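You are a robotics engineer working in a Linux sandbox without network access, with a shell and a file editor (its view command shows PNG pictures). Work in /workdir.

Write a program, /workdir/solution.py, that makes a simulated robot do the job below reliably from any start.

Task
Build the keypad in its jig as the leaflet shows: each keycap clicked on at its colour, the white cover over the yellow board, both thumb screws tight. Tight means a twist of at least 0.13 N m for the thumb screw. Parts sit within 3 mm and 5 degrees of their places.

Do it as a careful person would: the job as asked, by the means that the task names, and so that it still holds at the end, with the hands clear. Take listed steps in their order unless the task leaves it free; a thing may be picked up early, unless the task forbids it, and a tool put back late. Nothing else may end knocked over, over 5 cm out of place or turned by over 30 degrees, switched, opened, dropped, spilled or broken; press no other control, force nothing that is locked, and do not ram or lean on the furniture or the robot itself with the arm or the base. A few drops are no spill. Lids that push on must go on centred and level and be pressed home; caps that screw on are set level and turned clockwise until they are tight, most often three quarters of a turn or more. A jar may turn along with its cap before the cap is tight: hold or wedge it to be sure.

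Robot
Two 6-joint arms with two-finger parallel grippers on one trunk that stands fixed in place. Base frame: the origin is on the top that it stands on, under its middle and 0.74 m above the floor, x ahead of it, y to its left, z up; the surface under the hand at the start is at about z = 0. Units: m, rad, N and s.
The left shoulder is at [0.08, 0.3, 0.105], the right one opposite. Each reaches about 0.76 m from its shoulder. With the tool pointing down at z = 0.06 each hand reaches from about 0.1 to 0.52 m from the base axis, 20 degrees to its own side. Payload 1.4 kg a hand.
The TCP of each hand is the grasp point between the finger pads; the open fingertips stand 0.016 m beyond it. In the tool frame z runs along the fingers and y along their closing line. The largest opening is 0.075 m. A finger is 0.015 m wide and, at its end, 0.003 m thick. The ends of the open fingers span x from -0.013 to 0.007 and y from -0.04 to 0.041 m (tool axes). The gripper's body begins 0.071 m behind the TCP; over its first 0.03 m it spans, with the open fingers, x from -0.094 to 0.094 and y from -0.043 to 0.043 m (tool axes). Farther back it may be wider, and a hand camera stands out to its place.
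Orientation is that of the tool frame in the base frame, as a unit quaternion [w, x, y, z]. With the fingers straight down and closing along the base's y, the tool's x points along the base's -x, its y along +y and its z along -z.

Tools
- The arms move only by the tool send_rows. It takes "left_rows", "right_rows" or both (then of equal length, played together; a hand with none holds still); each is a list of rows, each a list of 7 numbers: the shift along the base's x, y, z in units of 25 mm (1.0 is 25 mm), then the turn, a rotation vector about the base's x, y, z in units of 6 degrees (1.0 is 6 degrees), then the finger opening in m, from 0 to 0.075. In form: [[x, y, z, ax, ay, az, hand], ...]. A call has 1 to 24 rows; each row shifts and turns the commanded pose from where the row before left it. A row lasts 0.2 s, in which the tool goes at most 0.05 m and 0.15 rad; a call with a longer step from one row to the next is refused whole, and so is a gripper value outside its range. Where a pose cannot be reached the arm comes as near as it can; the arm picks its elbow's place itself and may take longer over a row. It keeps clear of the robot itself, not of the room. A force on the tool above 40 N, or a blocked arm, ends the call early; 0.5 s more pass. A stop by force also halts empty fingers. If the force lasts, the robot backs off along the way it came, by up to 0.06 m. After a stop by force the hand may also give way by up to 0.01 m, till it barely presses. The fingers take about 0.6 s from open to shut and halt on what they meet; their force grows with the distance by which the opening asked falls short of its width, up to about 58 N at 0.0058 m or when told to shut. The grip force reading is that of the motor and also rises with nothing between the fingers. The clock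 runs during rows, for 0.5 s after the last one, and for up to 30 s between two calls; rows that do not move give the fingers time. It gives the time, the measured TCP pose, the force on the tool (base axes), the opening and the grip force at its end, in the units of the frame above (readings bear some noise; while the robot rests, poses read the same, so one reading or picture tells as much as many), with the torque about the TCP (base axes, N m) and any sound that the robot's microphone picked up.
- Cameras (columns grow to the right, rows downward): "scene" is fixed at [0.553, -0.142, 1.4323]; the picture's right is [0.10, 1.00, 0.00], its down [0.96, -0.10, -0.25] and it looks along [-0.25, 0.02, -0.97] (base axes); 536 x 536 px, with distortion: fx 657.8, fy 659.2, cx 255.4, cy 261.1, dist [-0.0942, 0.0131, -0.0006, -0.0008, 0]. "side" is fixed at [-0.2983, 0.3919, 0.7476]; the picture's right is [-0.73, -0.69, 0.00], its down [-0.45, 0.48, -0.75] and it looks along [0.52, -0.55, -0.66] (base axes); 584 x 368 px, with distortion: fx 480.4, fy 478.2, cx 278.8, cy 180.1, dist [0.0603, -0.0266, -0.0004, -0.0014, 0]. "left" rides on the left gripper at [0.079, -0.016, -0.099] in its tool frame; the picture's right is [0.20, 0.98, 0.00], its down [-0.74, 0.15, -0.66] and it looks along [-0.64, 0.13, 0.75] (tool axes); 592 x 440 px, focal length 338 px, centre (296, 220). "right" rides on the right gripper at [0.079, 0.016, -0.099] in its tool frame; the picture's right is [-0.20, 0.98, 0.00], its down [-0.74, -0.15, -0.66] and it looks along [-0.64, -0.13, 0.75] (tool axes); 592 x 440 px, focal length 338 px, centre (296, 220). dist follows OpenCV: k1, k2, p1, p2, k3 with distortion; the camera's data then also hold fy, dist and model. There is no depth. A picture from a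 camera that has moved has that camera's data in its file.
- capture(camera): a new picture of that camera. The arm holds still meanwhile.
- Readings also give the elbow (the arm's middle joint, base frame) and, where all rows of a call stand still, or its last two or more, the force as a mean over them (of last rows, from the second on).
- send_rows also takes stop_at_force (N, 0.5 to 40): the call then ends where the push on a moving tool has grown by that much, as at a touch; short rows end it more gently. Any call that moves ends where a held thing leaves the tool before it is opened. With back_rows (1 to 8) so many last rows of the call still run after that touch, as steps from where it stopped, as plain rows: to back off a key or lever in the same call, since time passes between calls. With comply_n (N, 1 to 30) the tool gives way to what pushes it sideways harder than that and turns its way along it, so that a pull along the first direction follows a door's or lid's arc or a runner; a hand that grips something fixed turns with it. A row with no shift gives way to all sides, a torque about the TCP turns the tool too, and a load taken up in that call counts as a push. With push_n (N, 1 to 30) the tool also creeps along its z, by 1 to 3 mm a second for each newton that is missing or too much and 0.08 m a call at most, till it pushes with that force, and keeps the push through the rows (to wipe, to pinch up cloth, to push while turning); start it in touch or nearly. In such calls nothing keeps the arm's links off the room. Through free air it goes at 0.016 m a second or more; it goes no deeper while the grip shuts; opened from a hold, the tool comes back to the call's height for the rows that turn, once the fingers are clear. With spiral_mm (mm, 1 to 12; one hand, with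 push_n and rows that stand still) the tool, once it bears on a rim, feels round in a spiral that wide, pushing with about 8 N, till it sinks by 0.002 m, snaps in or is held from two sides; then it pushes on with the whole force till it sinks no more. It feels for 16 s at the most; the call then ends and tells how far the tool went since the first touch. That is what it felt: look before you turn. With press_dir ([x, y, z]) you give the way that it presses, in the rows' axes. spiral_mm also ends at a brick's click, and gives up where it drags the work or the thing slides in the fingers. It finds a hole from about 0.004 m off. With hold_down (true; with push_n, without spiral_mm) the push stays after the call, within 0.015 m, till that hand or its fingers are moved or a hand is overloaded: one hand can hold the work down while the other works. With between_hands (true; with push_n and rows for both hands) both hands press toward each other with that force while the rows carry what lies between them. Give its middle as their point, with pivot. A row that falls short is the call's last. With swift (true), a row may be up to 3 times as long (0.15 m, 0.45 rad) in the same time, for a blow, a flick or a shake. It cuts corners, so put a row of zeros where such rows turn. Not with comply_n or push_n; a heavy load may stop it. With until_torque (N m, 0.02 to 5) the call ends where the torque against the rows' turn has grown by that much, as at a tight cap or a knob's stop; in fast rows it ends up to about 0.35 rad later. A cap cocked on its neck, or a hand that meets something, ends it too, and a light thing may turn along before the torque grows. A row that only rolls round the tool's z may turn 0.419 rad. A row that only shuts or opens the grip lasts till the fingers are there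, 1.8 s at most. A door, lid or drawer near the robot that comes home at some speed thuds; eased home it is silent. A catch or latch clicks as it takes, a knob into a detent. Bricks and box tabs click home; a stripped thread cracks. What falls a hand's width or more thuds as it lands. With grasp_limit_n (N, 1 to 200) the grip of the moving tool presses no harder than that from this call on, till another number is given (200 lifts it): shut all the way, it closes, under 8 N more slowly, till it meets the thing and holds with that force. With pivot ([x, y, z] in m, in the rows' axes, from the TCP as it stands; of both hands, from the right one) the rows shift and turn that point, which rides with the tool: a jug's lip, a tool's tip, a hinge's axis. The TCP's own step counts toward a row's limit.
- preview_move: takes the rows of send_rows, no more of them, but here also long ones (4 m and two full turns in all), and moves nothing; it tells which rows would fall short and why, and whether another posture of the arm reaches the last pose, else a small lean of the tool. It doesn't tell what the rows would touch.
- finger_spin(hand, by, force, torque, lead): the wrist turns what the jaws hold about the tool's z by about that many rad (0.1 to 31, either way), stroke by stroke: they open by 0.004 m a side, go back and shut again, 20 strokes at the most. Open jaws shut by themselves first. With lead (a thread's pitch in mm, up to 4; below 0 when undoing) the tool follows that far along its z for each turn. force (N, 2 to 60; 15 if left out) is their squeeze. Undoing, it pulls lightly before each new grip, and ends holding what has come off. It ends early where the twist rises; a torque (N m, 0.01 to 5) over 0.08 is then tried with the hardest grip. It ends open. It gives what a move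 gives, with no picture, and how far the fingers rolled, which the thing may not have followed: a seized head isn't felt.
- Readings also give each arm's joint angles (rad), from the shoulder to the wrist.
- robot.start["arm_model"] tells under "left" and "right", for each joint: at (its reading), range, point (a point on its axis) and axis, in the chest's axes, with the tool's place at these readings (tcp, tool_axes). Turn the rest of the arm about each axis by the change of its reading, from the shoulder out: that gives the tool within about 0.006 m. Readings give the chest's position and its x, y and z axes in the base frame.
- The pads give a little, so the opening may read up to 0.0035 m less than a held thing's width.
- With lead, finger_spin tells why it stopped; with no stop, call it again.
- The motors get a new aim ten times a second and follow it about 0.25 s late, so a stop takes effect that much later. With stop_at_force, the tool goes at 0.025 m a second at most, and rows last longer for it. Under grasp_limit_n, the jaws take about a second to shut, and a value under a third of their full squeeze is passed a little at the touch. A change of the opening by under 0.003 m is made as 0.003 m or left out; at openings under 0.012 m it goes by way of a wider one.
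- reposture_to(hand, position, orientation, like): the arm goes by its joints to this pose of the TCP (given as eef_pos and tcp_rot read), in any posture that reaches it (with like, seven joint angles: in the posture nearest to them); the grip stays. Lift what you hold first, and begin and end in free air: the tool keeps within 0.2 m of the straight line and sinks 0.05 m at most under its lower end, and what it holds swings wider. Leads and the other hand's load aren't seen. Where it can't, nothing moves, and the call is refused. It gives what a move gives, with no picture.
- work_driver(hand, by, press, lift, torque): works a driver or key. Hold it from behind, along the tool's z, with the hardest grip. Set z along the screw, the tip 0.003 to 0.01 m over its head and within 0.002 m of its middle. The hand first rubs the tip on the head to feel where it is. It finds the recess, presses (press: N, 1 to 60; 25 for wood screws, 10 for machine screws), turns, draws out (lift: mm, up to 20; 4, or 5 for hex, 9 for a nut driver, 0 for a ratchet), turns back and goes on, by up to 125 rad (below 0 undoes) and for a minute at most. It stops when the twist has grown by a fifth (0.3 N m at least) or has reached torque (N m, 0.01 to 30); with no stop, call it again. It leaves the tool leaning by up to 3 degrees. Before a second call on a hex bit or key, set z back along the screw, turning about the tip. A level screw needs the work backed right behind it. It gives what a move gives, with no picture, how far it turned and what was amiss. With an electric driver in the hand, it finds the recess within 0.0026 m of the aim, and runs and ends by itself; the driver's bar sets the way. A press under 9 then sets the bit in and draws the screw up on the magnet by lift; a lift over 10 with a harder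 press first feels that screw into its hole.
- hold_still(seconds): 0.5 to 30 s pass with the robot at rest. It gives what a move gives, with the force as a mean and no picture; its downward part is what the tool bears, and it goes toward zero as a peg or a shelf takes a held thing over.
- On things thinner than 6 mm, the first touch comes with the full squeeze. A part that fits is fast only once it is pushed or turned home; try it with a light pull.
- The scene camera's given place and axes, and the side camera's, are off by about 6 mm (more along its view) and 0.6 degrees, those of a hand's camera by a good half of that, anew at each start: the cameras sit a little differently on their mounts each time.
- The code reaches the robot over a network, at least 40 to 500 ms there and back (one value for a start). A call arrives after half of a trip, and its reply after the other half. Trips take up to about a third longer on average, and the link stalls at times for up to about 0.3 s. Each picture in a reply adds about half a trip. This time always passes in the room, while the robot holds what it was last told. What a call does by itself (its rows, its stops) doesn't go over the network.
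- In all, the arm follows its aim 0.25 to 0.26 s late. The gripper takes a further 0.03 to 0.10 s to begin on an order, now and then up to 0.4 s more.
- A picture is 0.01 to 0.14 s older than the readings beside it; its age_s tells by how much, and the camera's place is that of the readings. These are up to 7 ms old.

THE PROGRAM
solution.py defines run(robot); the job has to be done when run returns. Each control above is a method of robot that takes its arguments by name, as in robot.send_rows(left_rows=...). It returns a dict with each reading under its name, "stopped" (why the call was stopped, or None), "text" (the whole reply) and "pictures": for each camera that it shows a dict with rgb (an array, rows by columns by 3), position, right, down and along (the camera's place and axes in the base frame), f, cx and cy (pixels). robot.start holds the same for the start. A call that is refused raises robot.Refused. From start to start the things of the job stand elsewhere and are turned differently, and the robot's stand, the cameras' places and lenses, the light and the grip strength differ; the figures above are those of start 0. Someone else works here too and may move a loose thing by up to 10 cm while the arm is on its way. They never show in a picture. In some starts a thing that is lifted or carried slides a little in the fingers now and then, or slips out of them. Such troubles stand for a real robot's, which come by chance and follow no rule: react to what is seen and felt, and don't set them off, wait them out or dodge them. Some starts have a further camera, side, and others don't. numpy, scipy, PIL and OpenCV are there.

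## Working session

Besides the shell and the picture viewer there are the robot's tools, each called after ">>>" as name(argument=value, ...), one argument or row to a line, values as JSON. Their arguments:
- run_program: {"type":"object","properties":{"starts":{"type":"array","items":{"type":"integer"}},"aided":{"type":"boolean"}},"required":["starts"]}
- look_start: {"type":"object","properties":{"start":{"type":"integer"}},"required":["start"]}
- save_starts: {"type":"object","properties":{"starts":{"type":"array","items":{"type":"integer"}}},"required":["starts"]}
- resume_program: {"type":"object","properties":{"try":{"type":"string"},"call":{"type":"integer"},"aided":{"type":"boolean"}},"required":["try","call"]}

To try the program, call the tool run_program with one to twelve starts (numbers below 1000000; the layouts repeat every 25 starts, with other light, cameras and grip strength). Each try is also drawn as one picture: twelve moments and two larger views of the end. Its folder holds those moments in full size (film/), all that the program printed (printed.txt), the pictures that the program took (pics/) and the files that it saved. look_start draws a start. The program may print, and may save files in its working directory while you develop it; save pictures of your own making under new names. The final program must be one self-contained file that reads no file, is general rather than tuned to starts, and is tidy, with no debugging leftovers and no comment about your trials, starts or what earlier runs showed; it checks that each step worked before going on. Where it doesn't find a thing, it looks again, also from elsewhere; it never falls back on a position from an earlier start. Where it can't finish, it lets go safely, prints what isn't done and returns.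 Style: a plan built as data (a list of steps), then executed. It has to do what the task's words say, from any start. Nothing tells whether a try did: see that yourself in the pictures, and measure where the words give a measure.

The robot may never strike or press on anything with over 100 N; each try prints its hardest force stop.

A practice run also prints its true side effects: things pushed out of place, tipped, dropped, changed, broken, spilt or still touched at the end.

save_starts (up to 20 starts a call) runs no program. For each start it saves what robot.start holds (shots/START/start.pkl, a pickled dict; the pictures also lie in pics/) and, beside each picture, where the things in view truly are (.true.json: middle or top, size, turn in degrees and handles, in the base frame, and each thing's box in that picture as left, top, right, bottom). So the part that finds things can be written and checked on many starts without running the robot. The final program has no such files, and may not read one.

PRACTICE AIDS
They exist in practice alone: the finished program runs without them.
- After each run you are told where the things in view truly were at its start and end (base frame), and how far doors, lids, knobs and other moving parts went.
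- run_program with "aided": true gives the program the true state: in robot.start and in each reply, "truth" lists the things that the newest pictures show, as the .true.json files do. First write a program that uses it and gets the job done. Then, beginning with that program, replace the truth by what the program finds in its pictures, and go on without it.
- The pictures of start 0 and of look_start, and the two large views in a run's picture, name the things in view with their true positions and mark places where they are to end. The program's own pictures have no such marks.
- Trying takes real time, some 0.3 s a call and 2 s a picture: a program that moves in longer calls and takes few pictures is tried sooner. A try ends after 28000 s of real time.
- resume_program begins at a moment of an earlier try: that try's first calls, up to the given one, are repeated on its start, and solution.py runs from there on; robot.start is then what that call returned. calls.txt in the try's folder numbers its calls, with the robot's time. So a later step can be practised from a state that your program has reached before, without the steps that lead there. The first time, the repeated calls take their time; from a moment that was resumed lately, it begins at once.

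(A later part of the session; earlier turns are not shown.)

```bash
cd /workdir; cat src/70_world.py; cat src/74_planner.py
```

```text
# ---------------------------------------------------------------- what is known of the table

class Thing:
    """A part: at pose T on the table, or at pose grip in the tool frame of its holder.

    A vague one has to be inspected where it lies. Of a stray one, askew on other things, only the middle is known."""

    def __init__(self, kind, T, doubt):
        self.kind, self.T, self.doubt = kind, T, doubt
        self.holder, self.grip, self.bite, self.turned = None, None, None, 0.0
        self.fitted = self.vague = self.stray = False

    def correct(self, step):
        self.T = nudged(self.T, step)

    @property
    def place(self):
        return self.holder.T @ self.grip if self.holder else self.T

    @property
    def middle(self):
        return apply(self.place, UP * self.kind.waist)


def fit_noise(view, shape, T):
    """The covariance of a fit's errors that more edge points would not average out."""
    pixel = norm(T[:3, 3]) / view.focal[0]
    blur = 0.5 * pixel / shape.span
    return block_diag(np.eye(3) * (0.0001 + 0.3 * pixel) ** 2 + np.outer(T[:3, 3], T[:3, 3]) * blur ** 2,
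                      np.eye(3) * (0.0015 + blur) ** 2)


class World:
    """One Kalman filter over the flaws of the arms and cameras and the poses of the things."""

    def __init__(self, eyes):
        self.cov, self.slots, self.things = np.zeros((0, 0)), {}, []
        for eye in eyes:
            self.enrol(eye)

    def enrol(self, member):
        self.slots[member] = np.arange(len(member.doubt)) + len(self.cov)
        self.cov = block_diag(self.cov, np.diag(member.doubt ** 2))

    def add(self, kind, T, doubt):
        thing = Thing(kind, T, doubt)
        self.enrol(thing)
        self.things.append(thing)
        return thing

    def forget(self, thing):
        self.things.remove(thing)
        del self.slots[thing]
        kept = np.concatenate(list(self.slots.values()))
        self.cov = self.cov[np.ix_(kept, kept)]
        self.slots = {member: np.searchsorted(kept, slots) for member, slots in self.slots.items()}

    def of(self, kind):
        return [thing for thing in self.things if thing.kind is kind]

    def fade(self, slots, share, doubt):
        """Keep only a share of what was learnt about these states, and add doubt."""
        self.cov[slots] *= share
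        self.cov[:, slots] *= share
        self.cov[slots, slots] += doubt ** 2

    def relocate(self, thing, T, doubt):
        thing.T = T
        self.fade(self.slots[thing], 0.0, doubt)

    def loosen(self, thing, doubt):
        self.fade(self.slots[thing], 1.0, doubt)

    def camera(self, view):
        return view.eye.frames(view.joints)[-1] @ view.eye.mount

    def scene(self, view, without=None):
        """The things as shapes in the camera's axes."""
        into = inverse(self.camera(view))
        return [(thing.kind.shape, inverse(view.eye.mount) @ thing.grip if thing.holder is view.eye else into @ thing.place)
                for thing in self.things if thing is not without and not thing.stray]

    def wander(self, view):
        arm = view.eye
        if view.joints is not None and view.joints is not arm.last_seen:
            share = np.exp(-0.05 - norm(view.joints - arm.last_seen) / 0.4)
            arm.error[-1] *= share
            self.fade(self.slots[arm][-6:], share, arm.doubt[-6:] * np.sqrt(1 - share ** 2))
            arm.last_seen = view.joints

    def match(self, view, thing, T, cov):
        """Fit the thing near pose T in the camera's axes, where cov tells how far off that may be."""
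        shape, others, scale = thing.kind.shape, self.scene(view, thing), view.focal[0] / max(norm(T[:3, 3]), 0.1)
        sideways = np.eye(3) - np.outer(unit(T[:3, 3]), unit(T[:3, 3]))
        slide = np.sqrt(np.linalg.eigvalsh(sideways @ cov[:3, :3] @ sideways)[-1])
        reach = 2.5 * scale * np.hypot(slide, 0.5 * shape.radius * np.sqrt(np.trace(cov[3:, 3:])))

        def refined(rough):
            found = fit(view, shape, rough, np.linalg.inv(cov), others, (8, 5, 3, 2, 2) if reach > 5 else (5, 3, 2, 2), T)
            step = difference(found.T, T)
            if step @ np.linalg.solve(cov, step) > 36 or found.count < 12:
                found.score = 0.0
            return found

        fits = [refined(T)] if reach < 9 else []
        if not fits or fits[0].sought and fits[0].score < 0.65:
            fits.append(refined(best_shifts(view, shape, T, int(np.clip(reach, 10, 50)), others)[0]))
        best = max(fits, key=lambda found: found.score)
        if best.count and best.score < 0.8 and not thing.kind.round:  # An edge may be mixed up with one beside it.
            fits += [refined(best.T @ flat(*0.003 * way[:2])) for way in SLABS[:8:2]]
        return max(fits, key=lambda found: found.score)

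    def observe(self, view, thing, least=0.5):
        """Correct all beliefs by where the view shows the thing, if it does; gives the fit."""
        self.wander(view)
        camera = self.camera(view)
        T, H = inverse(camera) @ thing.T, np.zeros((6, len(self.cov)))
        H[:, self.slots[thing]] = np.eye(6)
        H[:, self.slots[view.eye]] = -np.hstack([lever(thing.T[:3, 3] - F[:3, 3]) @ both(F[:3, :3])
                                                 for F in view.eye.frames(view.joints)])
        H = both(camera[:3, :3].T) @ H
        link = self.cov @ H.T
        cov = H @ link + fit_noise(view, thing.kind.shape, T)
        found = self.match(view, thing, T, cov)
        if found.score >= least:
            step = link @ np.linalg.solve(cov, difference(found.T, T))
            for member, slots in self.slots.items():
                member.correct(step[slots])
            self.cov -= link @ found.information @ np.linalg.solve(np.eye(6) + cov @ found.information, link.T)
            self.cov = (self.cov + self.cov.T) / 2
        return found

    def observe_held(self, view, thing, slip, least=0.5):
        """Correct the grip by where the view shows the held thing; slip is its doubt along, across and up the pads."""
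        into, up = inverse(view.eye.mount), unit(thing.grip[:3, 2] * (1, 0, 1))
        pads = into[:3, :3] @ np.array([np.cross((0, 1, 0), up), (0, 1, 0), up]).T
        axes = lever(into[:3, :3] @ (thing.grip[:3, 3] - (0, 0, 0.012))) @ both(pads) * slip
        T = into @ thing.grip
        cov = axes @ axes.T + fit_noise(view, thing.kind.shape, T)
        found = self.match(view, thing, T, cov)
        if found.score >= least:
            thing.grip = view.eye.mount @ nudged(T, axes @ axes.T @ np.linalg.solve(cov, difference(found.T, T)))
        return found


# ---------------------------------------------------------------- planning

BULK = {n: Shape([(corners, "finger") for corners in solids], 25.0) for n, solids in LINK_SOLIDS.items()}
MAST = Shape([(corners, "finger") for corners in POLE], 99.0)
TIP = 0.016
EXTREMES = np.array([(-0.092, 0, -0.05, 1), (0.105, 0, -0.082, 1), (0, 0, TIP, 1)])  # The heel, the camera and the tips.
DETOUR = 2.5
LEANS = np.radians([0, 10, -10, 20, -20, 28, -28, 36, -36])
SLANTS = {50: 0.0, 57: 0.5, 90: 1.0, 140: 0.5, 147: 0.0}
SPINS = np.array([flat(0, 0, yaw) for yaw in np.radians(np.arange(0, 360, 15))])
SPOTS = np.mgrid[-0.2:0.5:0.03, -0.57:0.6:0.03].reshape(2, -1).T


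@lru_cache(None)
def finger_points(millimetres):
    fingers = Shape(finger_solids(millimetres, heel=True), 10.0)
    return np.unique(np.vstack([fingers.corners, fingers.points]), axis=0)


def holds(kind):
    """The ways to hold a thing, as (cost, bite, the tool's pose in the thing's frame); it leans about its closing line."""
    for choice, bite in enumerate(kind.bites):
        for yaw, along, lean in product((0, np.pi)[:2 - kind.round], bite.places, LEANS):
            tips = flat(along, 0, yaw, bite.tips + 0.005 * abs(np.sin(lean)))
            yield ((lean / 0.3) ** 2 + (along / 0.045) ** 2 + 6 * choice, bite,
                   tips @ pose(rotation=turn((0, -lean, 0)) @ DOWN) @ pose((0, 0, -TIP)))


def slanted_holds(kind, steepest=180):
    """The ways to hold a round thing that has toppled: the tool is at an angle to its axis."""
    for (slant, cost), side in product(SLANTS.items(), ENDS):
        if slant <= steepest:
            tips = pose(UP * kind.waist, turn((0, side * np.radians(slant), 0)) @ DOWN)
            yield cost, kind.bites[0], tips @ pose((0, 0, 0.0038 - TIP))


def guard_gap(side, frames, opening):
    """How far the hand is from where the robot stops it to keep clear of itself."""
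    finger = FINGER_BALLS + (0, opening / 2, 0, 0)
    balls = np.vstack([finger, finger * (1, -1, 1, 1), HAND_BALLS * (1, SIDES[side], 1, 1)])
    points, gaps = apply(frames[6], balls[:, :3]), []
    for n, middle, half, rounding in GUARDED:
        beyond = abs((points if n is None else apply(inverse(frames[n]), points)) / MM - middle) - half
        gaps.append((norm(beyond.clip(0), axis=1) - rounding) * MM - balls[:, 3])
    return np.min(gaps)


def above(kind, T):
    """The pose from which the tool goes down to pose T on such a thing, square to its closing line."""
    return shifted(T, (UP - T[:3, 1] * T[2, 1]) * max(0.025 if kind.round else 0.035, 0.048 + TIP - T[2, 3]))


def strain(joints):
    """The cost of being near the joints' limits or far round with the wrist."""
    return np.maximum(0, 1 - slack(joints) / 0.14) ** 2 * 3 + 0.05 * joints[..., 5] ** 2


class Room:
    """What one arm has to keep clear of while the other is parked."""

    def __init__(self, world, arm, other, walls):
        self.arm, self.walls = arm, ConvexHull(walls).equations
        self.things = [(thing, inverse(thing.T)) for thing in world.things if not thing.holder]
        self.robot = [(BULK[n], inverse(T)) for n, T in enumerate(other.frames(other.parked)) if n in BULK]

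    def gaps(self, joints, opening, load=np.zeros((0, 3)), without=None):
        """How far the arm, with a load's points in its tool frame, is from itself, the table and each other obstacle."""
        frames = self.arm.frames(joints)
        fingers, body, load = (apply(frames[-1], points) for points in (finger_points(round(opening / MM)), BULK[6].points, load))
        whole = np.vstack([fingers, body, load] + [apply(frames[n], BULK[n].points) for n in (2, 3, 4)])
        low = whole[whole[:, 2] < 0.1]

        def gap(shape, into, points):
            return shape.distance(apply(into, points)).min(initial=1.0)

        return np.array([
            guard_gap(self.arm.side, link_frames(self.arm.side, joints), opening) - 0.003,
            guard_gap(self.arm.side, frames, opening),
            min(3 * fingers[:, 2].min(), body[:, 2].min() - 0.004, load[:, 2].min(initial=1.0)),
            min(gap(BULK[n], inverse(frames[n]), load) for n in (0, 2)),
            -(whole[:, :2] @ self.walls[:, :2].T + self.walls[:, 2]).max(),
            MAST.distance(whole).min() - 0.005,
            min(gap(shape, into, whole[::2]) for shape, into in self.robot) - 0.03,
            *(gap(LEAFLET.shape, into, whole) - 0.008 if thing.kind is LEAFLET else gap(thing.kind.shape, into, low)
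              for thing, into in self.things if thing is not without)])

    def poses(self, kind, T, hold):
        """The tool's poses in this hold on such a thing at T, with a first guess at the cost of each."""
        on_end = abs(T[..., 2, 2]).min() > 0.95
        poses = T[..., None, :, :] @ (SPINS[::1 if on_end else len(SPINS) // 2] if kind.round else SPINS[:1]) @ hold
        first = poses.reshape(-1, 4, 4)[0]
        raised = poses + (pose(UP * norm(above(kind, first) - first)) - np.eye(4))
        guesses = np.maximum(*(strain(joints_for(self.arm.side, each)) for each in (poses, raised)))
        return poses, np.where((poses[..., 2, :] @ EXTREMES.T).min(-1) > -0.001, guesses, np.inf)

    def cost(self, thing, T, opening):
        """The cost of coming down to pose T on the thing; infinite where that can't be done."""
        poses = np.array([T, above(thing.kind, T)])
        joints = np.vstack([[self.arm.joints_at(each, 2) for each in poses], joints_for(self.arm.side, poses)])
        least_slack, least_gap = (0.02, -0.002) if thing.holder else (0.035, 0.001)  # No grip is quite as planned.
        if slack(joints).min() < least_slack or any(abs(joints[0] - refused).max() < 0.1 for refused in self.arm.refused):
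            return np.inf
        gaps = np.minimum(*(self.gaps(each, opening, without=thing) for each in joints[:2]))
        crowding = np.maximum(0, 1 - gaps / 0.012) ** 2
        return strain(joints).max() + 3 * crowding.sum() if gaps.min() > least_gap else np.inf

    def stance(self, thing, T, hold, opening):
        """The best pose of the tool in this hold on the thing at T, as (cost, pose)."""
        poses, guesses = self.poses(thing.kind, T, hold)
        best = np.inf, None
        for n in np.argsort(guesses):
            if guesses[n] > min(best[0] - 0.1, 5):
                break
            cost = self.cost(thing, poses[n], opening)
            best = (cost, poses[n]) if cost < best[0] else best
        return best

    def raised(self, joints, height):
        """The joints with the tool lifted to that height, and drawn in as far as that takes."""
        posture = posture_of(self.arm.side, link_frames(self.arm.side, joints)[-1])
        for inward in np.arange(0, 0.15, 0.005):
            lifted = joints_for(self.arm.side, pose_of(self.arm.side, posture + (0, -inward, max(0, height - posture[2]), 0, 0, 0)))
            if self.arm.slack(lifted) > 0.04:
                return lifted
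        return joints

    def waypoints(self, start, goal):
        """Joint angles at random, more or less between start and goal, with the hand well up."""
        random = np.random.default_rng(0)
        first, last = (posture_of(self.arm.side, link_frames(self.arm.side, joints)[-1]) for joints in (start, goal))
        for _ in range(250):
            posture = first + (last - first) * random.uniform(-0.1, 1.1, 6) + random.normal(0, (0.15, 0, 0, 0.1, 0.05, 0.4))
            posture[1:3] = random.uniform((0.15, 0.08), (0.42, 0.16))
            joints = joints_for(self.arm.side, pose_of(self.arm.side, posture))
            if self.arm.slack(joints) > 0.04:
                yield joints

    def route(self, start, goal, opening, load=np.zeros((0, 3)), without=None):
        """The joint angles to pass from start to goal, or None where there is no clear way."""
        ends = np.minimum(*(self.gaps(joints, opening, load, without) for joints in (start, goal)))
        least = np.minimum(0.012, ends - 0.001)

        def clear(*stops):
            counts = [int(distance(a, b) / 0.03) + 1 for a, b in zip(stops, stops[1:])]
            passed = np.vstack([np.linspace(b, a, count, endpoint=False) for a, b, count in zip(stops, stops[1:], counts)])
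            return all((self.gaps(joints, opening, load, without) >= least).all()
                       for joints in np.random.default_rng(0).permutation(passed))

        if clear(start, goal):
            return [goal]
        for height in (0.08, 0.1, 0.125, 0.15):
            stops = [start, self.raised(start, height), self.raised(goal, height), goal]
            if clear(*stops):
                return stops[1:]
        trees = [[[end]] + [[end, up] for up in [self.raised(end, 0.11)] if clear(end, up)] for end in (start, goal)]
        for joints in filter(lambda joints: clear(joints, joints), self.waypoints(start, goal)):
            links = [next((way + [joints] for way in sorted(tree, key=lambda way: distance(way[-1], joints))[:3]
                           if clear(way[-1], joints)), None) for tree in trees]
            if all(links):
                stops = links[0] + links[1][-2::-1]
                for n in range(len(stops) - 2, 0, -1):
                    if clear(stops[n - 1], stops[n + 1]):
                        del stops[n]
                return stops[1:]
            for tree, link in zip(trees, links):
                tree += [link] * bool(link)


def load_points(kind, grip):
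    return apply(grip, kind.shape.points[::len(kind.shape.points) // (60 if kind.round else 400)])


@dataclass
class Grasp:
    """One arm's hold on a thing, and the pose of its tool for that at one place."""
    room: Room
    cost: float
    bite: Bite
    hold: np.ndarray
    T: np.ndarray = None


def grasps(ways, thing, T):
    """Those of the grasps in which the thing can be held at T, with the cost of that added; the best first."""
    stances = ((way, *way.room.stance(thing, T, way.hold, min(way.bite.openings))) for way in ways)
    return sorted((replace(way, cost=way.cost + more, T=stance) for way, more, stance in stances if more < np.inf),
                  key=lambda grasp: grasp.cost)


def free_spots(world, thing, table, bare):
    """Level poses where the thing would lie clear of everything, with the cost of what is near."""
    kind = thing.kind
    others = [other for other in world.things if other is not thing and not other.holder]
    free = bare & (within(table, CELLS) > 0.03) & ~footprints(others)
    room = cv2.distanceTransform(np.uint8(free), cv2.DIST_L2, 5) * CELL
    spots = (np.array([flat(x, y) for x, y in SPOTS])[:, None] @ SPINS[:1 if kind.round else None]).reshape(-1, 4, 4)
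    length = np.ptp(kind.shape.corners[:, 0]) - kind.width + 0.03 * (not kind.round)
    spines = (spots @ np.array([(along, 0, 0, 1) for along in np.linspace(-0.5, 0.5, 9) * length]).T)[:, :2]
    rows, columns = np.int32((spines - CELLS[0, 0, :, None]) / CELL).transpose(1, 0, 2)
    margin = room[rows.clip(0, room.shape[0] - 1), columns.clip(0, room.shape[1] - 1)].min(1) - kind.width / 2
    from_feet = np.min([norm(spots[:, :2, 3] - (x, y), axis=1) for x, y, _, _ in FEET], 0)
    costs = 3 * np.maximum(0, 1 - margin / 0.04) ** 2 + 6 * np.maximum(0, 1 - from_feet / 0.22) ** 2
    rests = [rest.T @ flat(0, 0, yaw, RAISED) for rest in world.of(REST) * (kind is BOARD) for yaw in (0, np.pi)]
    return np.array([*rests, *spots[margin > 0.01]]), np.r_[np.zeros(len(rests)), costs[margin > 0.01]]


def relays(thing, takes, gives, spots, costs, tip=0):
    """Ways by a spot where one grasp ends and the next begins, as (cost, take, spot, grasp there).

    A round thing may be let go tipped by so many degrees; it then drops onto its nearest face."""
    def guess(found, places):
        return np.min([grasp.cost + grasp.room.poses(thing.kind, places, grasp.hold)[1].min(-1) for grasp in found], 0)

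    takes, gives = ([grasp for n, grasp in enumerate(found) if sum(g.room is grasp.room for g in found[:n]) < 6]
                    for found in (takes, gives))
    ends = spots
    if tip:
        spots, costs = (spots[::3, None] @ SPINS).reshape(-1, 4, 4), costs[::3].repeat(len(SPINS))
        spots, ends = (spots @ thing.kind.tipped(np.radians(angle)) for angle in (tip, 90 * round(tip / 90)))
    guesses, options = costs + guess(takes, spots) + guess(gives, ends), []
    for n in np.argsort(guesses)[:16]:
        if guesses[n] == np.inf or len(options) >= 3 and guesses[n] > min(option[0] for option in options) - 0.3:
            break
        puts, regrasps = grasps(takes, thing, spots[n]), grasps(gives, thing, ends[n])
        for put in puts[:2] * bool(regrasps):
            take = next(take for take in takes if take.hold is put.hold and take.room is put.room)
            options.append((DETOUR + costs[n] + put.cost + regrasps[0].cost, take, spots[n], put))
    return options


def plan_move(rooms, thing, goal, spots):
    """The next leg in bringing a thing to its goal, as (grasp that takes it, where it goes, grasp there), or None."""
    kind = thing.kind

    def ways(choice):
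        return [Grasp(room, *way) for way in choice for room in rooms]

    def best(options):
        for _, take, place, put in sorted(options, key=lambda option: option[0])[:12]:
            arm = take.room.arm
            start = arm.joints if thing.holder else arm.joints_at(above(kind, take.T))
            if take.room.route(start, arm.joints_at(above(kind, put.T)), take.bite.width,
                               load_points(kind, inverse(take.hold)), thing):
                return take, place, put

    def stages(toppled):
        """The tilts at which to set the thing down on the way, and the grasps that may take it on from there."""
        if not toppled or kind is not SCREW:
            yield 22 * toppled, grasps(ways(holds(kind)), thing, goal)
        if toppled:
            slanted = ways(slanted_holds(kind, 60))
            gives = grasps(slanted, thing, goal) if kind is SCREW else slanted
            yield from ((90, gives), (112, gives))

    if thing.holder:
        takes = [Grasp(room, 0.0, thing.bite, inverse(thing.grip)) for room in rooms if room.arm is thing.holder]
    else:
        takes = grasps(ways(slanted_holds(kind) if kind.round and not upright(thing.T) else holds(kind)), thing, thing.T)
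    if not takes:
        return None
    toppled = takes[0].hold[2, 2] > -0.72
    options = [(put.cost, take, goal, put) for take in takes if not (thing.vague or thing.stray or toppled and kind is not SCREW)
               for put in grasps([take], thing, goal)]
    leg = best(option for option in options if option[0] < DETOUR + (2 if thing.holder else takes[0].cost))
    for tip, gives in () if leg else stages(toppled):
        options += relays(thing, takes, gives, *spots(), tip) if gives else []
        leg = best(options)
        if leg:
            break
    return leg
```

```bash
cd /workdir; cat dev/ts.py dev/sk.py dev/drop.py dev/dropcfg.py dev/run1.py; ls runs/039_start124 | head -30
```

```text
exec(open('/workdir/dev/sk.py').read())
if '-v' not in sys.argv: evidence=_ev; Overhead.places=_pl
for spec in [a for a in sys.argv[1:] if a!='-v']:
    for f in sorted(glob.glob(f'/workdir/runs/{spec.split(":")[0]}/seek*{(spec+":").split(":")[1]}.pkl')):
        run=f.split('/')[-2]; n=int(f[-8:-4]); job,views,least,truths=load_seek(run,n); w=job.world; known=list(w.things); t0=time.time()
        job.lost=dict(job.__dict__.get('lost',{})); job.take_stock(views,True,least)
        for a in job.arms: a.refused.clear()
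        out=[]
        for t in w.things:
            if t in known or t.kind is REST: continue
            goal=[job.place(s[2][1]) for s in PLAN if s[2][:1]==(t.kind,) and w.of(s[2][1].base)][0] if t.kind is not BLOCK else None
            v=t.vague; t.vague=t.stray
            leg=goal is not None and plan_move([job.room(a) for a in job.arms],t,goal,lambda: free_spots(w,t,job.table,job.bare))
            out.append(f'{t.kind.name} {fm(t.T)}'+' STRAY'*t.stray+(f' bite {leg[0].bite.width} cost {leg[0].cost:.1f} direct {leg[1] is goal}' if leg else ' NO WAY'))
        print(run[4:],n,len(views),[(k,[(x['centre'],x['yaw'],x['tilt']) for x in v]) for k,v in truths.items()],'->',*out,'missing',[k.name for k in job.missing()],f'{time.time()-t0:.0f}s',flush=True)
exec(open('/workdir/dev/idt.py').read().split("KINDS=")[0])
def fm(T): return f'[{T[0,3]*1e3:.1f} {T[1,3]*1e3:.1f} {T[2,3]*1e3:.1f} yaw {np.degrees(heading(T)):.1f} tilt {np.degrees(tilt(T)):.1f}]'
_ev=evidence
def evidence(world,views,thing):
    r=_ev(world,views,thing)
    sc=[round(world.observe(v,thing,np.inf).score,2) for v in best_views(world,views,thing)[:4]]
    print('   evidence',thing.kind.name,fm(thing.T),round(r,2),sc); return r
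_pl=Overhead.places
def places(self,kind):
    r=list(_pl(self,kind)); print(kind.name,[(round(s,2),fm(T)) for s,T in r[:3]]); return r
Overhead.places=places
def load_seek(run,n):
    job,vs,least,truths=_U(open(f'/workdir/runs/{run}/seek{n:04d}.pkl','rb')).load(); pf=picfiles(run); views=[]
    for eye,joints,c,free in vs:
        v=View(loadpic(pf[c])); v.eye,v.joints,v.n=eye,joints,c; v.free=np.unpackbits(free)[:v.free.size].reshape(v.free.shape); views.append(v)
    return job,views,least,truths
# ---- dev only: lets go of parts over the jig on purpose, to practise the recovery
RNG=np.random.default_rng(1); DROP=dict(left=0,mode='jig')
_play2=Arm.play
def _dp(self,poses,still=1,**o):
    job=DBG.get('job')
    if DROP['left']>0 and self.held and not self.held.stray and not o and len(poses)>3 and upright(self.held.place):
        jig=job.world.of(JIG)[0].T; kind=self.held.kind
        P=np.array([apply(inverse(jig),(self.frames(joints_for(self.side,T))[-1]@self.held.grip)[:3,3]) for T in poses])
        lim=(0.13,0.035) if kind.round else (0.2,0.08)
        on=(abs(P[:,:2])<lim).all(1); off=~(abs(P[:,:2])<(0.25,0.12)).all(1)
        ok=np.flatnonzero((on if DROP['mode']=='jig' else off)&(np.arange(len(P))>=1)&(np.arange(len(P))<23))
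        if len(ok) and norm(P[0,:2]-P[-1,:2])>0.05:
            k=max(1,int(RNG.choice(ok))-1); DROP['left']-=1
            rows=[list(r) for r in self.rows(poses[:k+2])][:23]
            for r in rows[-2:]: r[6]=min(0.075,kind.width+0.025)
            rows+=[[0.0]*6+[min(0.075,kind.width+0.025)]]
            self.note(self.robot.send_rows(**{self.side+'_rows':rows})); self.note(self.robot.send_rows(**{self.side+'_rows':[[0.0]*7]*2}))
            self.relax(); REC.append(dict(side=self.side,q0=self.joints,a0=self.aim,q=self.joints,aim=self.aim,o={},n=0,call=DBG['calls'],want=None))
            log('DROPPED',kind.name,DROP['mode'],P[k]*1e3); DROP['kind']=kind
            raise Trouble('slipped on purpose')
    return _play2(self,poses,still,**o)
Arm.play=_dp
def _truths(job):
    tr=job.robot.truth; tr=tr['things'] if isinstance(tr,dict) else tr
    return tr or []
SEEN={}
_cap2=Spy.__getattr__
def _cap3(s,k):
    f=_cap2(s,k)
    def g(**kw):
        o=f(**kw)
        if k=='capture' and 'job' in DBG: SEEN[DBG['calls']]=_truths(DBG['job'])
        return o
    return g
Spy.__getattr__=_cap3
def _true_strays(world,views,kind):
    key={'case':'keypad case','board':'keypad board','cover':'keypad cover'}.get(kind.name,kind.name); out=[]
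    for v in views:
        for t in SEEN.get(getattr(v,'n',-1),[]):
            c=np.array(t['centre'])
            if key in t['name'] and not any(norm(c-o['centre'])<0.005 for o in out) and not (kind.round and any(norm(k.middle[:2]-c[:2])<0.012 for k in world.of(kind))): out.append(t)
    return out
_stock=Job.take_stock
def _ts(self,views,fallen=False,least=FAINT):
    if fallen and self.missing():
        for k in set(self.missing()): log('LOST',k.name,[(t['centre'],t['yaw'],t['tilt']) for t in _true_strays(self.world,views,k)])
        with open(f'seek{DBG["calls"]:04d}.pkl','wb') as f:
            _P(f).dump((self,[(v.eye,v.joints,getattr(v,'n',-1),np.packbits(v.free>0)) for v in views],least,{k.name:_true_strays(self.world,views,k) for k in self.missing()}))
    return _stock(self,views,fallen,least)
Job.take_stock=_ts
def _stub(world,views,kind,allowed):
    off=np.mean([0*UP]+[np.array(t['centre'])*(1,1,0)-world.of(CASE)[0].T[:3,3]*(1,1,0)-world.of(CASE)[0].T[:3,0]*0.0065 for t in _true_strays(world,views,CASE)[:1] if world.of(CASE)]*50,0)
    return [(0.9,flat(*(np.array(t['centre'])-off)[:2],np.radians(t['yaw']),t['centre'][2]*kind.round)@flat(-0.0065*(kind is CASE),0)) for t in _true_strays(world,views,kind)]
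if not STRAYS_REAL: strays=_stub
_co=Job.carry_out
def _co2(self,skill,args):
    if skill.__name__=='fit':
        kind=args[0]; n=DROP['n']=DROP.get('n',0)+1
        if n==1: globals()['RNG']=np.random.default_rng(int(abs(self.world.of(JIG)[0].T[1,3])*1e6))
        DROP['left'],DROP['mode']=SCHEME(kind,n)
    else: DROP['left']=0
    return _co(self,skill,args)
Job.carry_out=_co2
STRAYS_REAL=True
def SCHEME(kind,n):
    if kind is BOARD: return 1,('jig' if RNG.random()<0.5 else 'table')
    if not kind.round: return 1,'jig'
    return int(RNG.random()<(0.8 if kind is SCREW else 0.4)),'jig'
DBG["cap"]=1100
def run(robot):
    import traceback,resource
    RES=None
    SKIP=()
    job,first=load_ck(robot,*RES) if RES else (Job(Spy(robot)),0)
    DBG['job']=job
    for n,(name,skill,args) in list(enumerate(PLAN))[first:]:
        if any(s in name for s in SKIP): continue
        t0=_time.process_time(); log('STEP',name); DBG['quiet']=n<3; done=False
        try:
            done=job.carry_out(getattr(Job,skill.__name__),args)
            if not done: log('GIVE UP'); job.give_up()
        except Exception as e: log(traceback.format_exc()); print('EXC',repr(e))
        if not done: print('FAILED',name); break
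        with open(f'ck{DBG["calls"]:04d}.pkl','wb') as f: _P(f).dump((job,n+1))
        log('CK',f'cpu {_time.process_time()-t0:.0f} clock {DBG.get("clock")}')
    print('calls',DBG['calls'],'cpu',int(_time.process_time()),'MB',resource.getrusage(0).ru_maxrss//1000)
_rec=Job.recover
def _r(self):
    import sys; log('TROUBLE',sys.exc_info()[1]); DBG['quiet']=False; return _rec(self)
Job.recover=_r
calls.txt
ck0000.pkl
ck0023.pkl
ck0067.pkl
ck0112.pkl
ck0131.pkl
ck0183.pkl
ck0287.pkl
ck0306.pkl
ck0431.pkl
ck0533.pkl
ck0550.pkl
ck0592.pkl
ck0609.pkl
ck0663.pkl
dbg
film
film.png
log.txt
pics
printed.txt
rec.pkl
seek0046.pkl
seek0091.pkl
seek0154.pkl
seek0205.pkl
seek0333.pkl
seek0478.pkl
seek0635.pkl
seek0687.pkl
```

```bash
cd /workdir; for s in 124 120 103 107; do echo == $s; grep "DROPPED\|LOST\|STOCK\|TROUBLE\|IDENT\|STEP\|GIVE" runs/039_start$s/log.txt | tail -22 | cut -c1-210; done
```

```text
== 124
 780 LOST cover [([0.441, 0.215, 0.011], -84.0, 180)]
 780 STOCK missing ['cover']
 812 LOST cover [([0.441, 0.215, 0.011], -84.0, 180)]
 812 STOCK missing ['cover']
 850 LOST cover [([0.441, 0.215, 0.011], -84.0, 180)]
 850 STOCK missing ['cover']
 850 TROUBLE no cover is to be seen
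 886 LOST cover [([0.441, 0.215, 0.011], -84.0, 180)]
 886 STOCK missing ['cover']
 905 LOST cover [([0.441, 0.215, 0.011], -84.0, 180)]
 905 STOCK missing ['cover']
 943 LOST cover [([0.441, 0.215, 0.011], -84.0, 180)]
 943 STOCK missing ['cover']
 975 LOST cover [([0.441, 0.215, 0.011], -84.0, 180)]
 975 STOCK missing ['cover']
1013 LOST cover [([0.441, 0.215, 0.011], -84.0, 180)]
1013 STOCK missing ['cover']
1013 TROUBLE no cover is to be seen
1049 LOST cover [([0.441, 0.215, 0.011], -84.0, 180)]
1049 STOCK missing ['cover']
1068 LOST cover [([0.441, 0.215, 0.011], -84.0, 180)]
1068 STOCK missing ['cover']
== 120
 784 LOST cover [([0.314, 0.257, 0.041], -99.0, 34)]
 784 STOCK missing ['cover']
 822 LOST cover [([0.314, 0.257, 0.041], -99.0, 34)]
 822 STOCK missing ['cover']
 854 LOST cover [([0.314, 0.257, 0.041], -99.0, 34)]
 854 STOCK missing ['cover']
 892 LOST cover [([0.314, 0.257, 0.041], -99.0, 34)]
 892 STOCK missing ['cover']
 892 TROUBLE no cover is to be seen
 927 LOST cover [([0.314, 0.257, 0.041], -99.0, 34)]
 927 STOCK missing ['cover']
 946 LOST cover [([0.314, 0.257, 0.041], -99.0, 34)]
 946 STOCK missing ['cover']
 984 LOST cover [([0.314, 0.257, 0.041], -99.0, 34)]
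 984 STOCK missing ['cover']
1016 LOST cover [([0.314, 0.257, 0.041], -99.0, 34)]
1016 STOCK missing ['cover']
1054 LOST cover [([0.314, 0.257, 0.041], -99.0, 34)]
1054 STOCK missing ['cover']
1054 TROUBLE no cover is to be seen
1089 LOST cover [([0.314, 0.257, 0.041], -99.0, 34)]
1089 STOCK missing ['cover']
== 103
 805 LOST cover [([0.339, 0.257, 0.048], -72.0, 22)]
 805 STOCK missing ['cover']
 837 LOST cover [([0.339, 0.257, 0.048], -72.0, 22)]
 837 STOCK missing ['cover']
 875 LOST cover [([0.339, 0.257, 0.048], -72.0, 22)]
 875 STOCK missing ['cover']
 875 TROUBLE no cover is to be seen
 910 LOST cover [([0.339, 0.257, 0.048], -72.0, 22)]
 910 STOCK missing ['cover']
 929 LOST cover [([0.339, 0.257, 0.048], -72.0, 22)]
 929 STOCK missing ['cover']
 967 LOST cover [([0.339, 0.257, 0.048], -72.0, 22)]
 967 STOCK missing ['cover']
 999 LOST cover [([0.339, 0.257, 0.048], -72.0, 22)]
 999 STOCK missing ['cover']
1037 LOST cover [([0.339, 0.257, 0.048], -72.0, 22)]
1037 STOCK missing ['cover']
1037 TROUBLE no cover is to be seen
1072 LOST cover [([0.339, 0.257, 0.048], -72.0, 22)]
1072 STOCK missing ['cover']
1091 LOST cover [([0.339, 0.257, 0.048], -72.0, 22)]
1091 STOCK missing ['cover']
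== 107
 673 TROUBLE slipped on purpose
 684 LOST cover [([0.338, -0.07, 0.05], -67.0, 17)]
 684 STOCK missing ['cover']
 728 LOST cover [([0.338, -0.07, 0.05], -67.0, 17)]
 728 STOCK missing ['cover']
 747 LOST cover [([0.338, -0.07, 0.05], -67.0, 17)]
 747 STOCK missing ['cover']
 796 LOST cover [([0.338, -0.07, 0.05], -67.0, 17)]
 796 STOCK missing ['cover']
 849 LOST cover [([0.338, -0.07, 0.05], -67.0, 17)]
 849 STOCK missing ['cover']
 896 LOST cover [([0.338, -0.07, 0.05], -67.0, 17)]
 896 STOCK missing ['cover']
 896 TROUBLE no cover is to be seen
 937 LOST cover [([0.338, -0.07, 0.05], -67.0, 17)]
 937 STOCK missing ['cover']
 956 LOST cover [([0.338, -0.07, 0.05], -67.0, 17)]
 956 STOCK missing ['cover']
1005 LOST cover [([0.338, -0.07, 0.05], -67.0, 17)]
1005 STOCK missing ['cover']
1058 LOST cover [([0.338, -0.07, 0.05], -67.0, 17)]
1058 STOCK missing ['cover']
```

```bash
cd /workdir; cat src/50_parts.py | sed -n 1,165p
```

```text
# ---------------------------------------------------------------- the parts, in mm, with +x toward the cable gland

KEY_COLOURS = ("red", "green", "blue", "orange", "black")
KEYS = [(colour, -74 + 32 * n, y) for n, colour in enumerate(KEY_COLOURS) for y in (-12.5, 12.5)]
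ENDS = (-1, 1)


def guide(middle, length, face, top, across=False):
    """A chamfered block of the jig, whose inner face is that far from the jig's middle."""
    profile = [(0, 8), (0, top - 2), (2.6, top), (9.8, top), (9.8, 8)]
    corners = np.array([(middle + end * length / 2, face + np.sign(face) * u, z) for end in ENDS for u, z in profile])
    return corners[:, [1, 0, 2]] if across else corners


def mark(x, y, diameter, z, sides=20):
    return lathe(x, y, (diameter, z), (diameter, z + 0.02), sides=sides), "hole"


def jig_solids():
    yield box(0, 0, 300, 99.6, 0, 8), "plate"
    yield guide(0, 49.8, -123, 17.6, across=True), "stop"
    for end in ENDS:
        yield guide(18 * end, 13.8, 123, 15.8, across=True), "guide"
        for side in ENDS:
            yield guide(95.2 * end, 29.8, 28.9 * side, 15.8), "guide"


def case_solids():
    yield box(0, 0, 244, 56, 0, 2.5, 4), "floor"
    for end in ENDS:
        yield box(0, 26.5 * end, 238, 3, 0, 12), "case"
        yield box(120.5 * end, 0, 3, 50, 0, 12), "case"
        yield box(116.5 * end, 0, 4.3, 47.6, 2, 17), "case"
        yield lathe(106 * end, 0, (12, 2), (12, 30.4)), "case"
        yield lathe(106 * end, 0, (12, 30.4), (12, 30.5)), "brass"
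        yield mark(106 * end, 0, 5.2, 30.5, 12)
        for x in (-88, 0, 88):
            yield lathe(x, 14.5 * end, (8.8, 2), (8.8, 18), sides=16), "case"


def board_solids():
    yield box(0, 0, 190, 46, 0, 1.6), "yellow"
    yield box(76, 2.9, 8.8, 26, 1.6, 11.4), "mint"
    for end in ENDS:
        yield mark(88 * end, -14.1, 4.0, 1.6, 12)
    for colour, x, y in KEYS:
        yield box(x, y, 21.2, 18, 1.6, 1.62, 1.5), colour
        yield box(x, y, 11.9, 11.9, 1.6, 5.35), "black"
        yield box(x, y, 11.9, 11.9, 5.35, 5.4), "steel"
        yield lathe(x, y, (4, 5.4), (4, 8.9), (2.5, 10.4), sides=8), "stem"


def cover_solids():
    yield box(0, 0, 244, 56, 0, 23, 4), "white"
    for end in ENDS:
        yield mark(106 * end, 0, 6.7, 23, 12)
    for colour, x, y in KEYS:
        yield mark(x, y, 16.7, 23)
    for colour, x, y in KEYS[::2]:
        yield box(x, 0, 21.8, 3, 23, 23.02), colour


def cap_solids(colour):
    yield lathe(0, 0, (15, 0), (15, 14.5), (14.2, 15.6), (12.5, 16), sides=28), colour
    yield lathe(0, 0, (5, -0.05), (5, 1), sides=16), colour + " shade"


def screw_solids():
    yield lathe(0, 0, (4.6, 0), (4.6, 10), sides=8), "metal"
    yield lathe(0, 0, (13, 10), (13, 14), sides=20), "metal"
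    yield lathe(0, 0, (17.8, 14), (17.8, 22), (17, 26), sides=28), "metal"


def block_solids():
    yield box(0, 0, 90, 36, 0, 14), "guide"


def rest_solids():
    yield box(0, 0, 170, 50, 0, 4), "case"
    for end in ENDS:
        yield box(62 * end, 0, 14, 54, 0, 13), "case"


def leaflet_solids():
    yield np.vstack([box(0, 0, 420, 193, 0, 1), box(0, 0, 420, 1, 264, 265)]), "paper"


def finger_solids(width, heel=False):
    sections = [(5, -5.2, 0.3, 3.25, 16.2), (6, -26, 0.4, 6.9, -10), (6, -62, 4, 25.6, -55), (6, -90, 4, 33, -66)]
    if heel:
        sections[2:3] = (6, -50, 2, 16, -32), (6, -92, 4, 25, -50)
    for side in ENDS:
        rings = [[(x, side * (width / 2 + y), z) for x, y in ((near, gap), (near, back), (far, gap), (far, gap + 1.5))]
                 for near, far, gap, back, z in sections]
        for ring, following in zip(rings, rings[1:]):
            yield np.array(ring + following), "finger"


@dataclass
class Bite:
    """Where the fingers close on a thing: its width there, their tips' height, their openings and places along it."""
    width: float
    tips: float
    openings: tuple
    places: tuple = (0.0,)


@dataclass(eq=False)
class Kind:
    """A sort of thing, the height at which it shows, and its bites, the best first."""
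    name: str
    shape: Shape
    level: float = 0.008
    bites: tuple = ()
    waist: float = 0.0  # The height of the middle of a round thing's barrel.

    @property
    def width(self):
        return self.bites[0].width

    @property
    def round(self):
        return self.waist > 0

    def tipped(self, angle):
        """The pose of a round thing that leans so far toward +x and touches the table, its waist over the origin."""
        T = pose(rotation=turn((0, angle, 0))) @ pose(-UP * self.waist)
        return shifted(T, -UP * apply(T, self.shape.corners)[:, 2].min())


JIG = Kind("jig", Shape(jig_solids()))
LEAFLET = Kind("leaflet", Shape(leaflet_solids(), 6.0))
BLOCK = Kind("screw block", Shape(block_solids()))
REST = Kind("board rest", Shape(rest_solids()))
ALONG = (0.0, 0.03, -0.03, 0.055, -0.055)
CASE = Kind("case", Shape(case_solids()), 0.008,  # By its walls, or by its middle posts.
            (Bite(0.056, 0.004, (0.072, 0.065), ALONG), Bite(0.0378, 0.0135, (0.047,))))
BOARD = Kind("board", Shape(board_solids()), 0.017,  # By its edges, or by a pair of switches.
             (Bite(0.046, -0.003, (0.062, 0.055), ALONG), Bite(0.0369, 0.003, (0.043,), (-0.01, 0.022))))
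COVER = Kind("cover", Shape(cover_solids()), 0.025, [Bite(0.056, tips, (0.072, 0.065), ALONG) for tips in (0.008, 0.017)])
SCREW = Kind("thumb screw", Shape(screw_solids(), 1.0), 0.025, [Bite(0.018, 0.015, (0.034, 0.027))], 0.018)
CAPS = {colour: Kind(colour + " keycap", Shape(cap_solids(colour), 1.0), 0.008, [Bite(0.015, 0.007, (0.031, 0.024))], 0.008)
        for colour in KEY_COLOURS}
RAISED = 0.013  # How high the board lies on its rest.

# The robot's own bulk. The solids of an arm are listed by the joint in whose frame they are fixed.
FEET = [(0.06, -0.3, 0.085, 0.21), (0.06, 0.3, 0.085, 0.21), (0.0, 0.0, 0.1, 0.1)]
POLE = [lathe(0, 0, (96, 0), (96, 36)), lathe(0, 0, (66, 36), (66, 118))] + [
    np.vstack([lathe(25 - 0.29 * z, 0, (36, z), sides=8) for z in (low, low + 70)]) for low in range(110, 750, 70)]
LINK_SOLIDS = {0: [box(0, 0, 76, 204, -105, -99), box(0, 0, 50, 194, -99, -44), lathe(0, 0, (72, -105), (72, 32), sides=8)],
               2: [box(0, 0, 56, 60, -294, -40, 12), box(0, 0, 76, 84, -40, 40, 12)],
               3: [box(60, 0, 76, 84, -283, -205, 12), box(0, 0, 60, 84, -275, -205, 12), box(0, 0, 54, 64, -205, 32, 12)],
               4: [box(-31, 0, 122, 62, -30, 30, 8), box(0, 0, 60, 70, -74, -30, 8)],
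               6: [lathe(-44, 0, (64, -136), (64, -95), sides=8), box(-40, 0, 100, 140, -95, -60),
                   box(35, 0, 60, 20, -112, -90), box(83, 0, 44, 74, -118, -82)]}

# The robot stops its hand short of itself. The hand counts as balls (x, y, z, radius), and the rest as blocks
# (middle, half sizes, rounding), by the joint in whose frame they are fixed; the last two stand on the table.
FINGER_BALLS = np.array([(5, 3, 2, 14.5), (-19.5, 15, 7, 4), (4, 11, -29, 17), (-29, 6, -29, 22), (-87, 19, -62, 20),
                         (-1, 18, -57, 21), (-47, -4, -62, 42.5)]) * MM
HAND_BALLS = np.array([(-13, 30, -88, 24), (-13, -30, -88, 24), (-66, 10, -86, 42.5), (-66, -10, -86, 42.5),
                       (90, -30, -110, 14.5), (89, -17, -115, 23)]) * MM
GUARDED = [(0, (0, 0, -81), (12.5, 83.5, 24), 16), (1, (-27, 0, -18), (13, 38.5, 25), 17),
           (2, (0, 0, -161), (0, 0, 121), 27), (2, (0, 0, -242), (0, 0, 24), 36),
           (None, (0, 0, 8), (0, 0, 23), 43.5), (None, (0, 0, 60), (0, 0, 25), 22)]
```

```bash
cd /workdir; grep "DROPPED\|LOST\|STOCK\|TROUBLE\|IDENT\|STEP\|GIVE\| pick \| put " runs/039_start101/log.txt | cut -c1-200 | head -50
```

```text
   0 STEP check the cameras
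   0 STEP find the jig
  23 STEP find the parts
  23 STOCK missing ['black keycap'] | case [106.5 145.5 0.0 yaw -153.4 tilt 0.0] | screw block [437.8 -264.8 -0.0 yaw -69.7 tilt 0.0] | board [241.1 354.4 13.0 yaw -95.6 tilt 0.0] | cover [370.4 165.4
  67 STOCK missing [] | black keycap [139.5 -310.5 -0.0 yaw 0.0 tilt 0.0]
  67 STEP set the case into the jig
  67  pick case [106.2 145.5 0.0 yaw -153.4 tilt 0.0] left bite 0.056 cost 2.8 lean -10
  76  put case [289.9 20.5 8.0 yaw -90.0 tilt 0.0] 0.008 cost 1.6 tool x [-0.0, 0.98, -0.18]
  81 DROPPED case jig [ -7.3 -40.3 140.1]
  81 TROUBLE slipped on purpose
  90 LOST case [([0.194, 0.039, 0.02], -102.0, 5)]
  90 LOST thumb screw [([0.221, -0.106, 0.016], 151.0, 153)]
  90 STOCK missing [] | case [202.1 46.0 4.5 yaw -101.9 tilt 4.9] | thumb screw [410.8 126.4 8.9 yaw 52.9 tilt 90.0]
  90  pick case [202.1 46.0 4.5 yaw -101.9 tilt 4.9] right bite 0.056 cost 0.5 lean -1
  99 TROUBLE the case slipped out of the fingers
 112 LOST case [([0.196, 0.039, 0.02], -101.0, 5)]
 112 STOCK missing [] | case [203.8 45.7 5.1 yaw -101.3 tilt 6.3]
 112  pick case [203.8 45.7 5.1 yaw -101.3 tilt 6.3] right bite 0.056 cost 0.6 lean -1
 122  put case [290.3 20.7 8.0 yaw -90.0 tilt 0.0] 0.008 cost 1.8 tool x [0.0, -1.0, -0.0]
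 133 STEP set the board onto its pins
 133  pick board [241.9 354.6 13.0 yaw -95.7 tilt 0.0] left bite 0.046 cost 1.0 lean 0
 143  put board [290.1 20.6 26.0 yaw -90.0 tilt 0.0] 0.0055 cost 2.5 tool x [-0.01, 1.0, -0.0]
 147 DROPPED board jig [-58.3  20.7  70.6]
 147 TROUBLE slipped on purpose
 157 LOST board [([0.323, 0.122, 0.03], -94.0, 5)]
 157 STOCK missing ['board']
 198 LOST board [([0.323, 0.122, 0.03], -94.0, 5)]
 198 LOST thumb screw [([0.221, -0.106, 0.016], 151.0, 153)]
 198 STOCK missing ['board'] | thumb screw [444.6 -285.7 4.0 yaw -67.1 tilt 0.0]
 219 LOST board [([0.323, 0.122, 0.03], -94.0, 5)]
 219 STOCK missing ['board']
 266 LOST board [([0.323, 0.122, 0.03], -94.0, 5)]
 266 STOCK missing ['board']
 319 LOST board [([0.323, 0.122, 0.03], -94.0, 5)]
 319 STOCK missing ['board']
 360 LOST board [([0.323, 0.122, 0.03], -94.0, 5)]
 360 STOCK missing [] | board [330.7 174.6 25.3 yaw 86.1 tilt 5.3]
 360  pick board [330.7 174.6 25.3 yaw 86.1 tilt 5.3] left bite 0.0369 cost 8.2 lean -0
 370  put board [289.9 21.1 26.0 yaw -89.9 tilt 0.0] 0.0055 cost 0.7 tool x [-0.0, 1.0, 0.01]
 401 STEP click on a red keycap
 401  pick red keycap [355.4 -168.0 0.0 yaw 0.0 tilt 0.0] right bite 0.015 cost 0.0 lean -0
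 411  put red keycap [277.6 93.1 31.9 yaw -90.1 tilt 0.0] 0.0048 cost 0.8 tool x [-0.86, 0.5, 0.0]
 415 DROPPED red keycap jig [-27.5   9.9  55.2]
 415 TROUBLE slipped on purpose
 428 LOST red keycap [([0.344, -0.048, 0.008], 143.0, 180)]
 428 STOCK missing [] | red keycap [350.5 -48.5 0.0 yaw -3.0 tilt 0.0]
 439    IDENTIFY red keycap 0.77 mid [349.8 -47.2   8. ] axis [0.0, 0.0, -1.0] TRUE [344.0 -48.0 0.0 yaw 143.0 tilt 0.0] 180
 439  pick red keycap [349.8 -47.2 16.0 yaw -179.6 tilt 180.0] right bite 0.015 cost 2.1 lean -33
 447  put red keycap [195.2 -95.2 12.4 yaw -45.0 tilt 112.0] 0.0 cost 1.6 tool x [-0.58, 0.58, 0.57]
 449 TROUBLE the red keycap slipped out of the fingers
```

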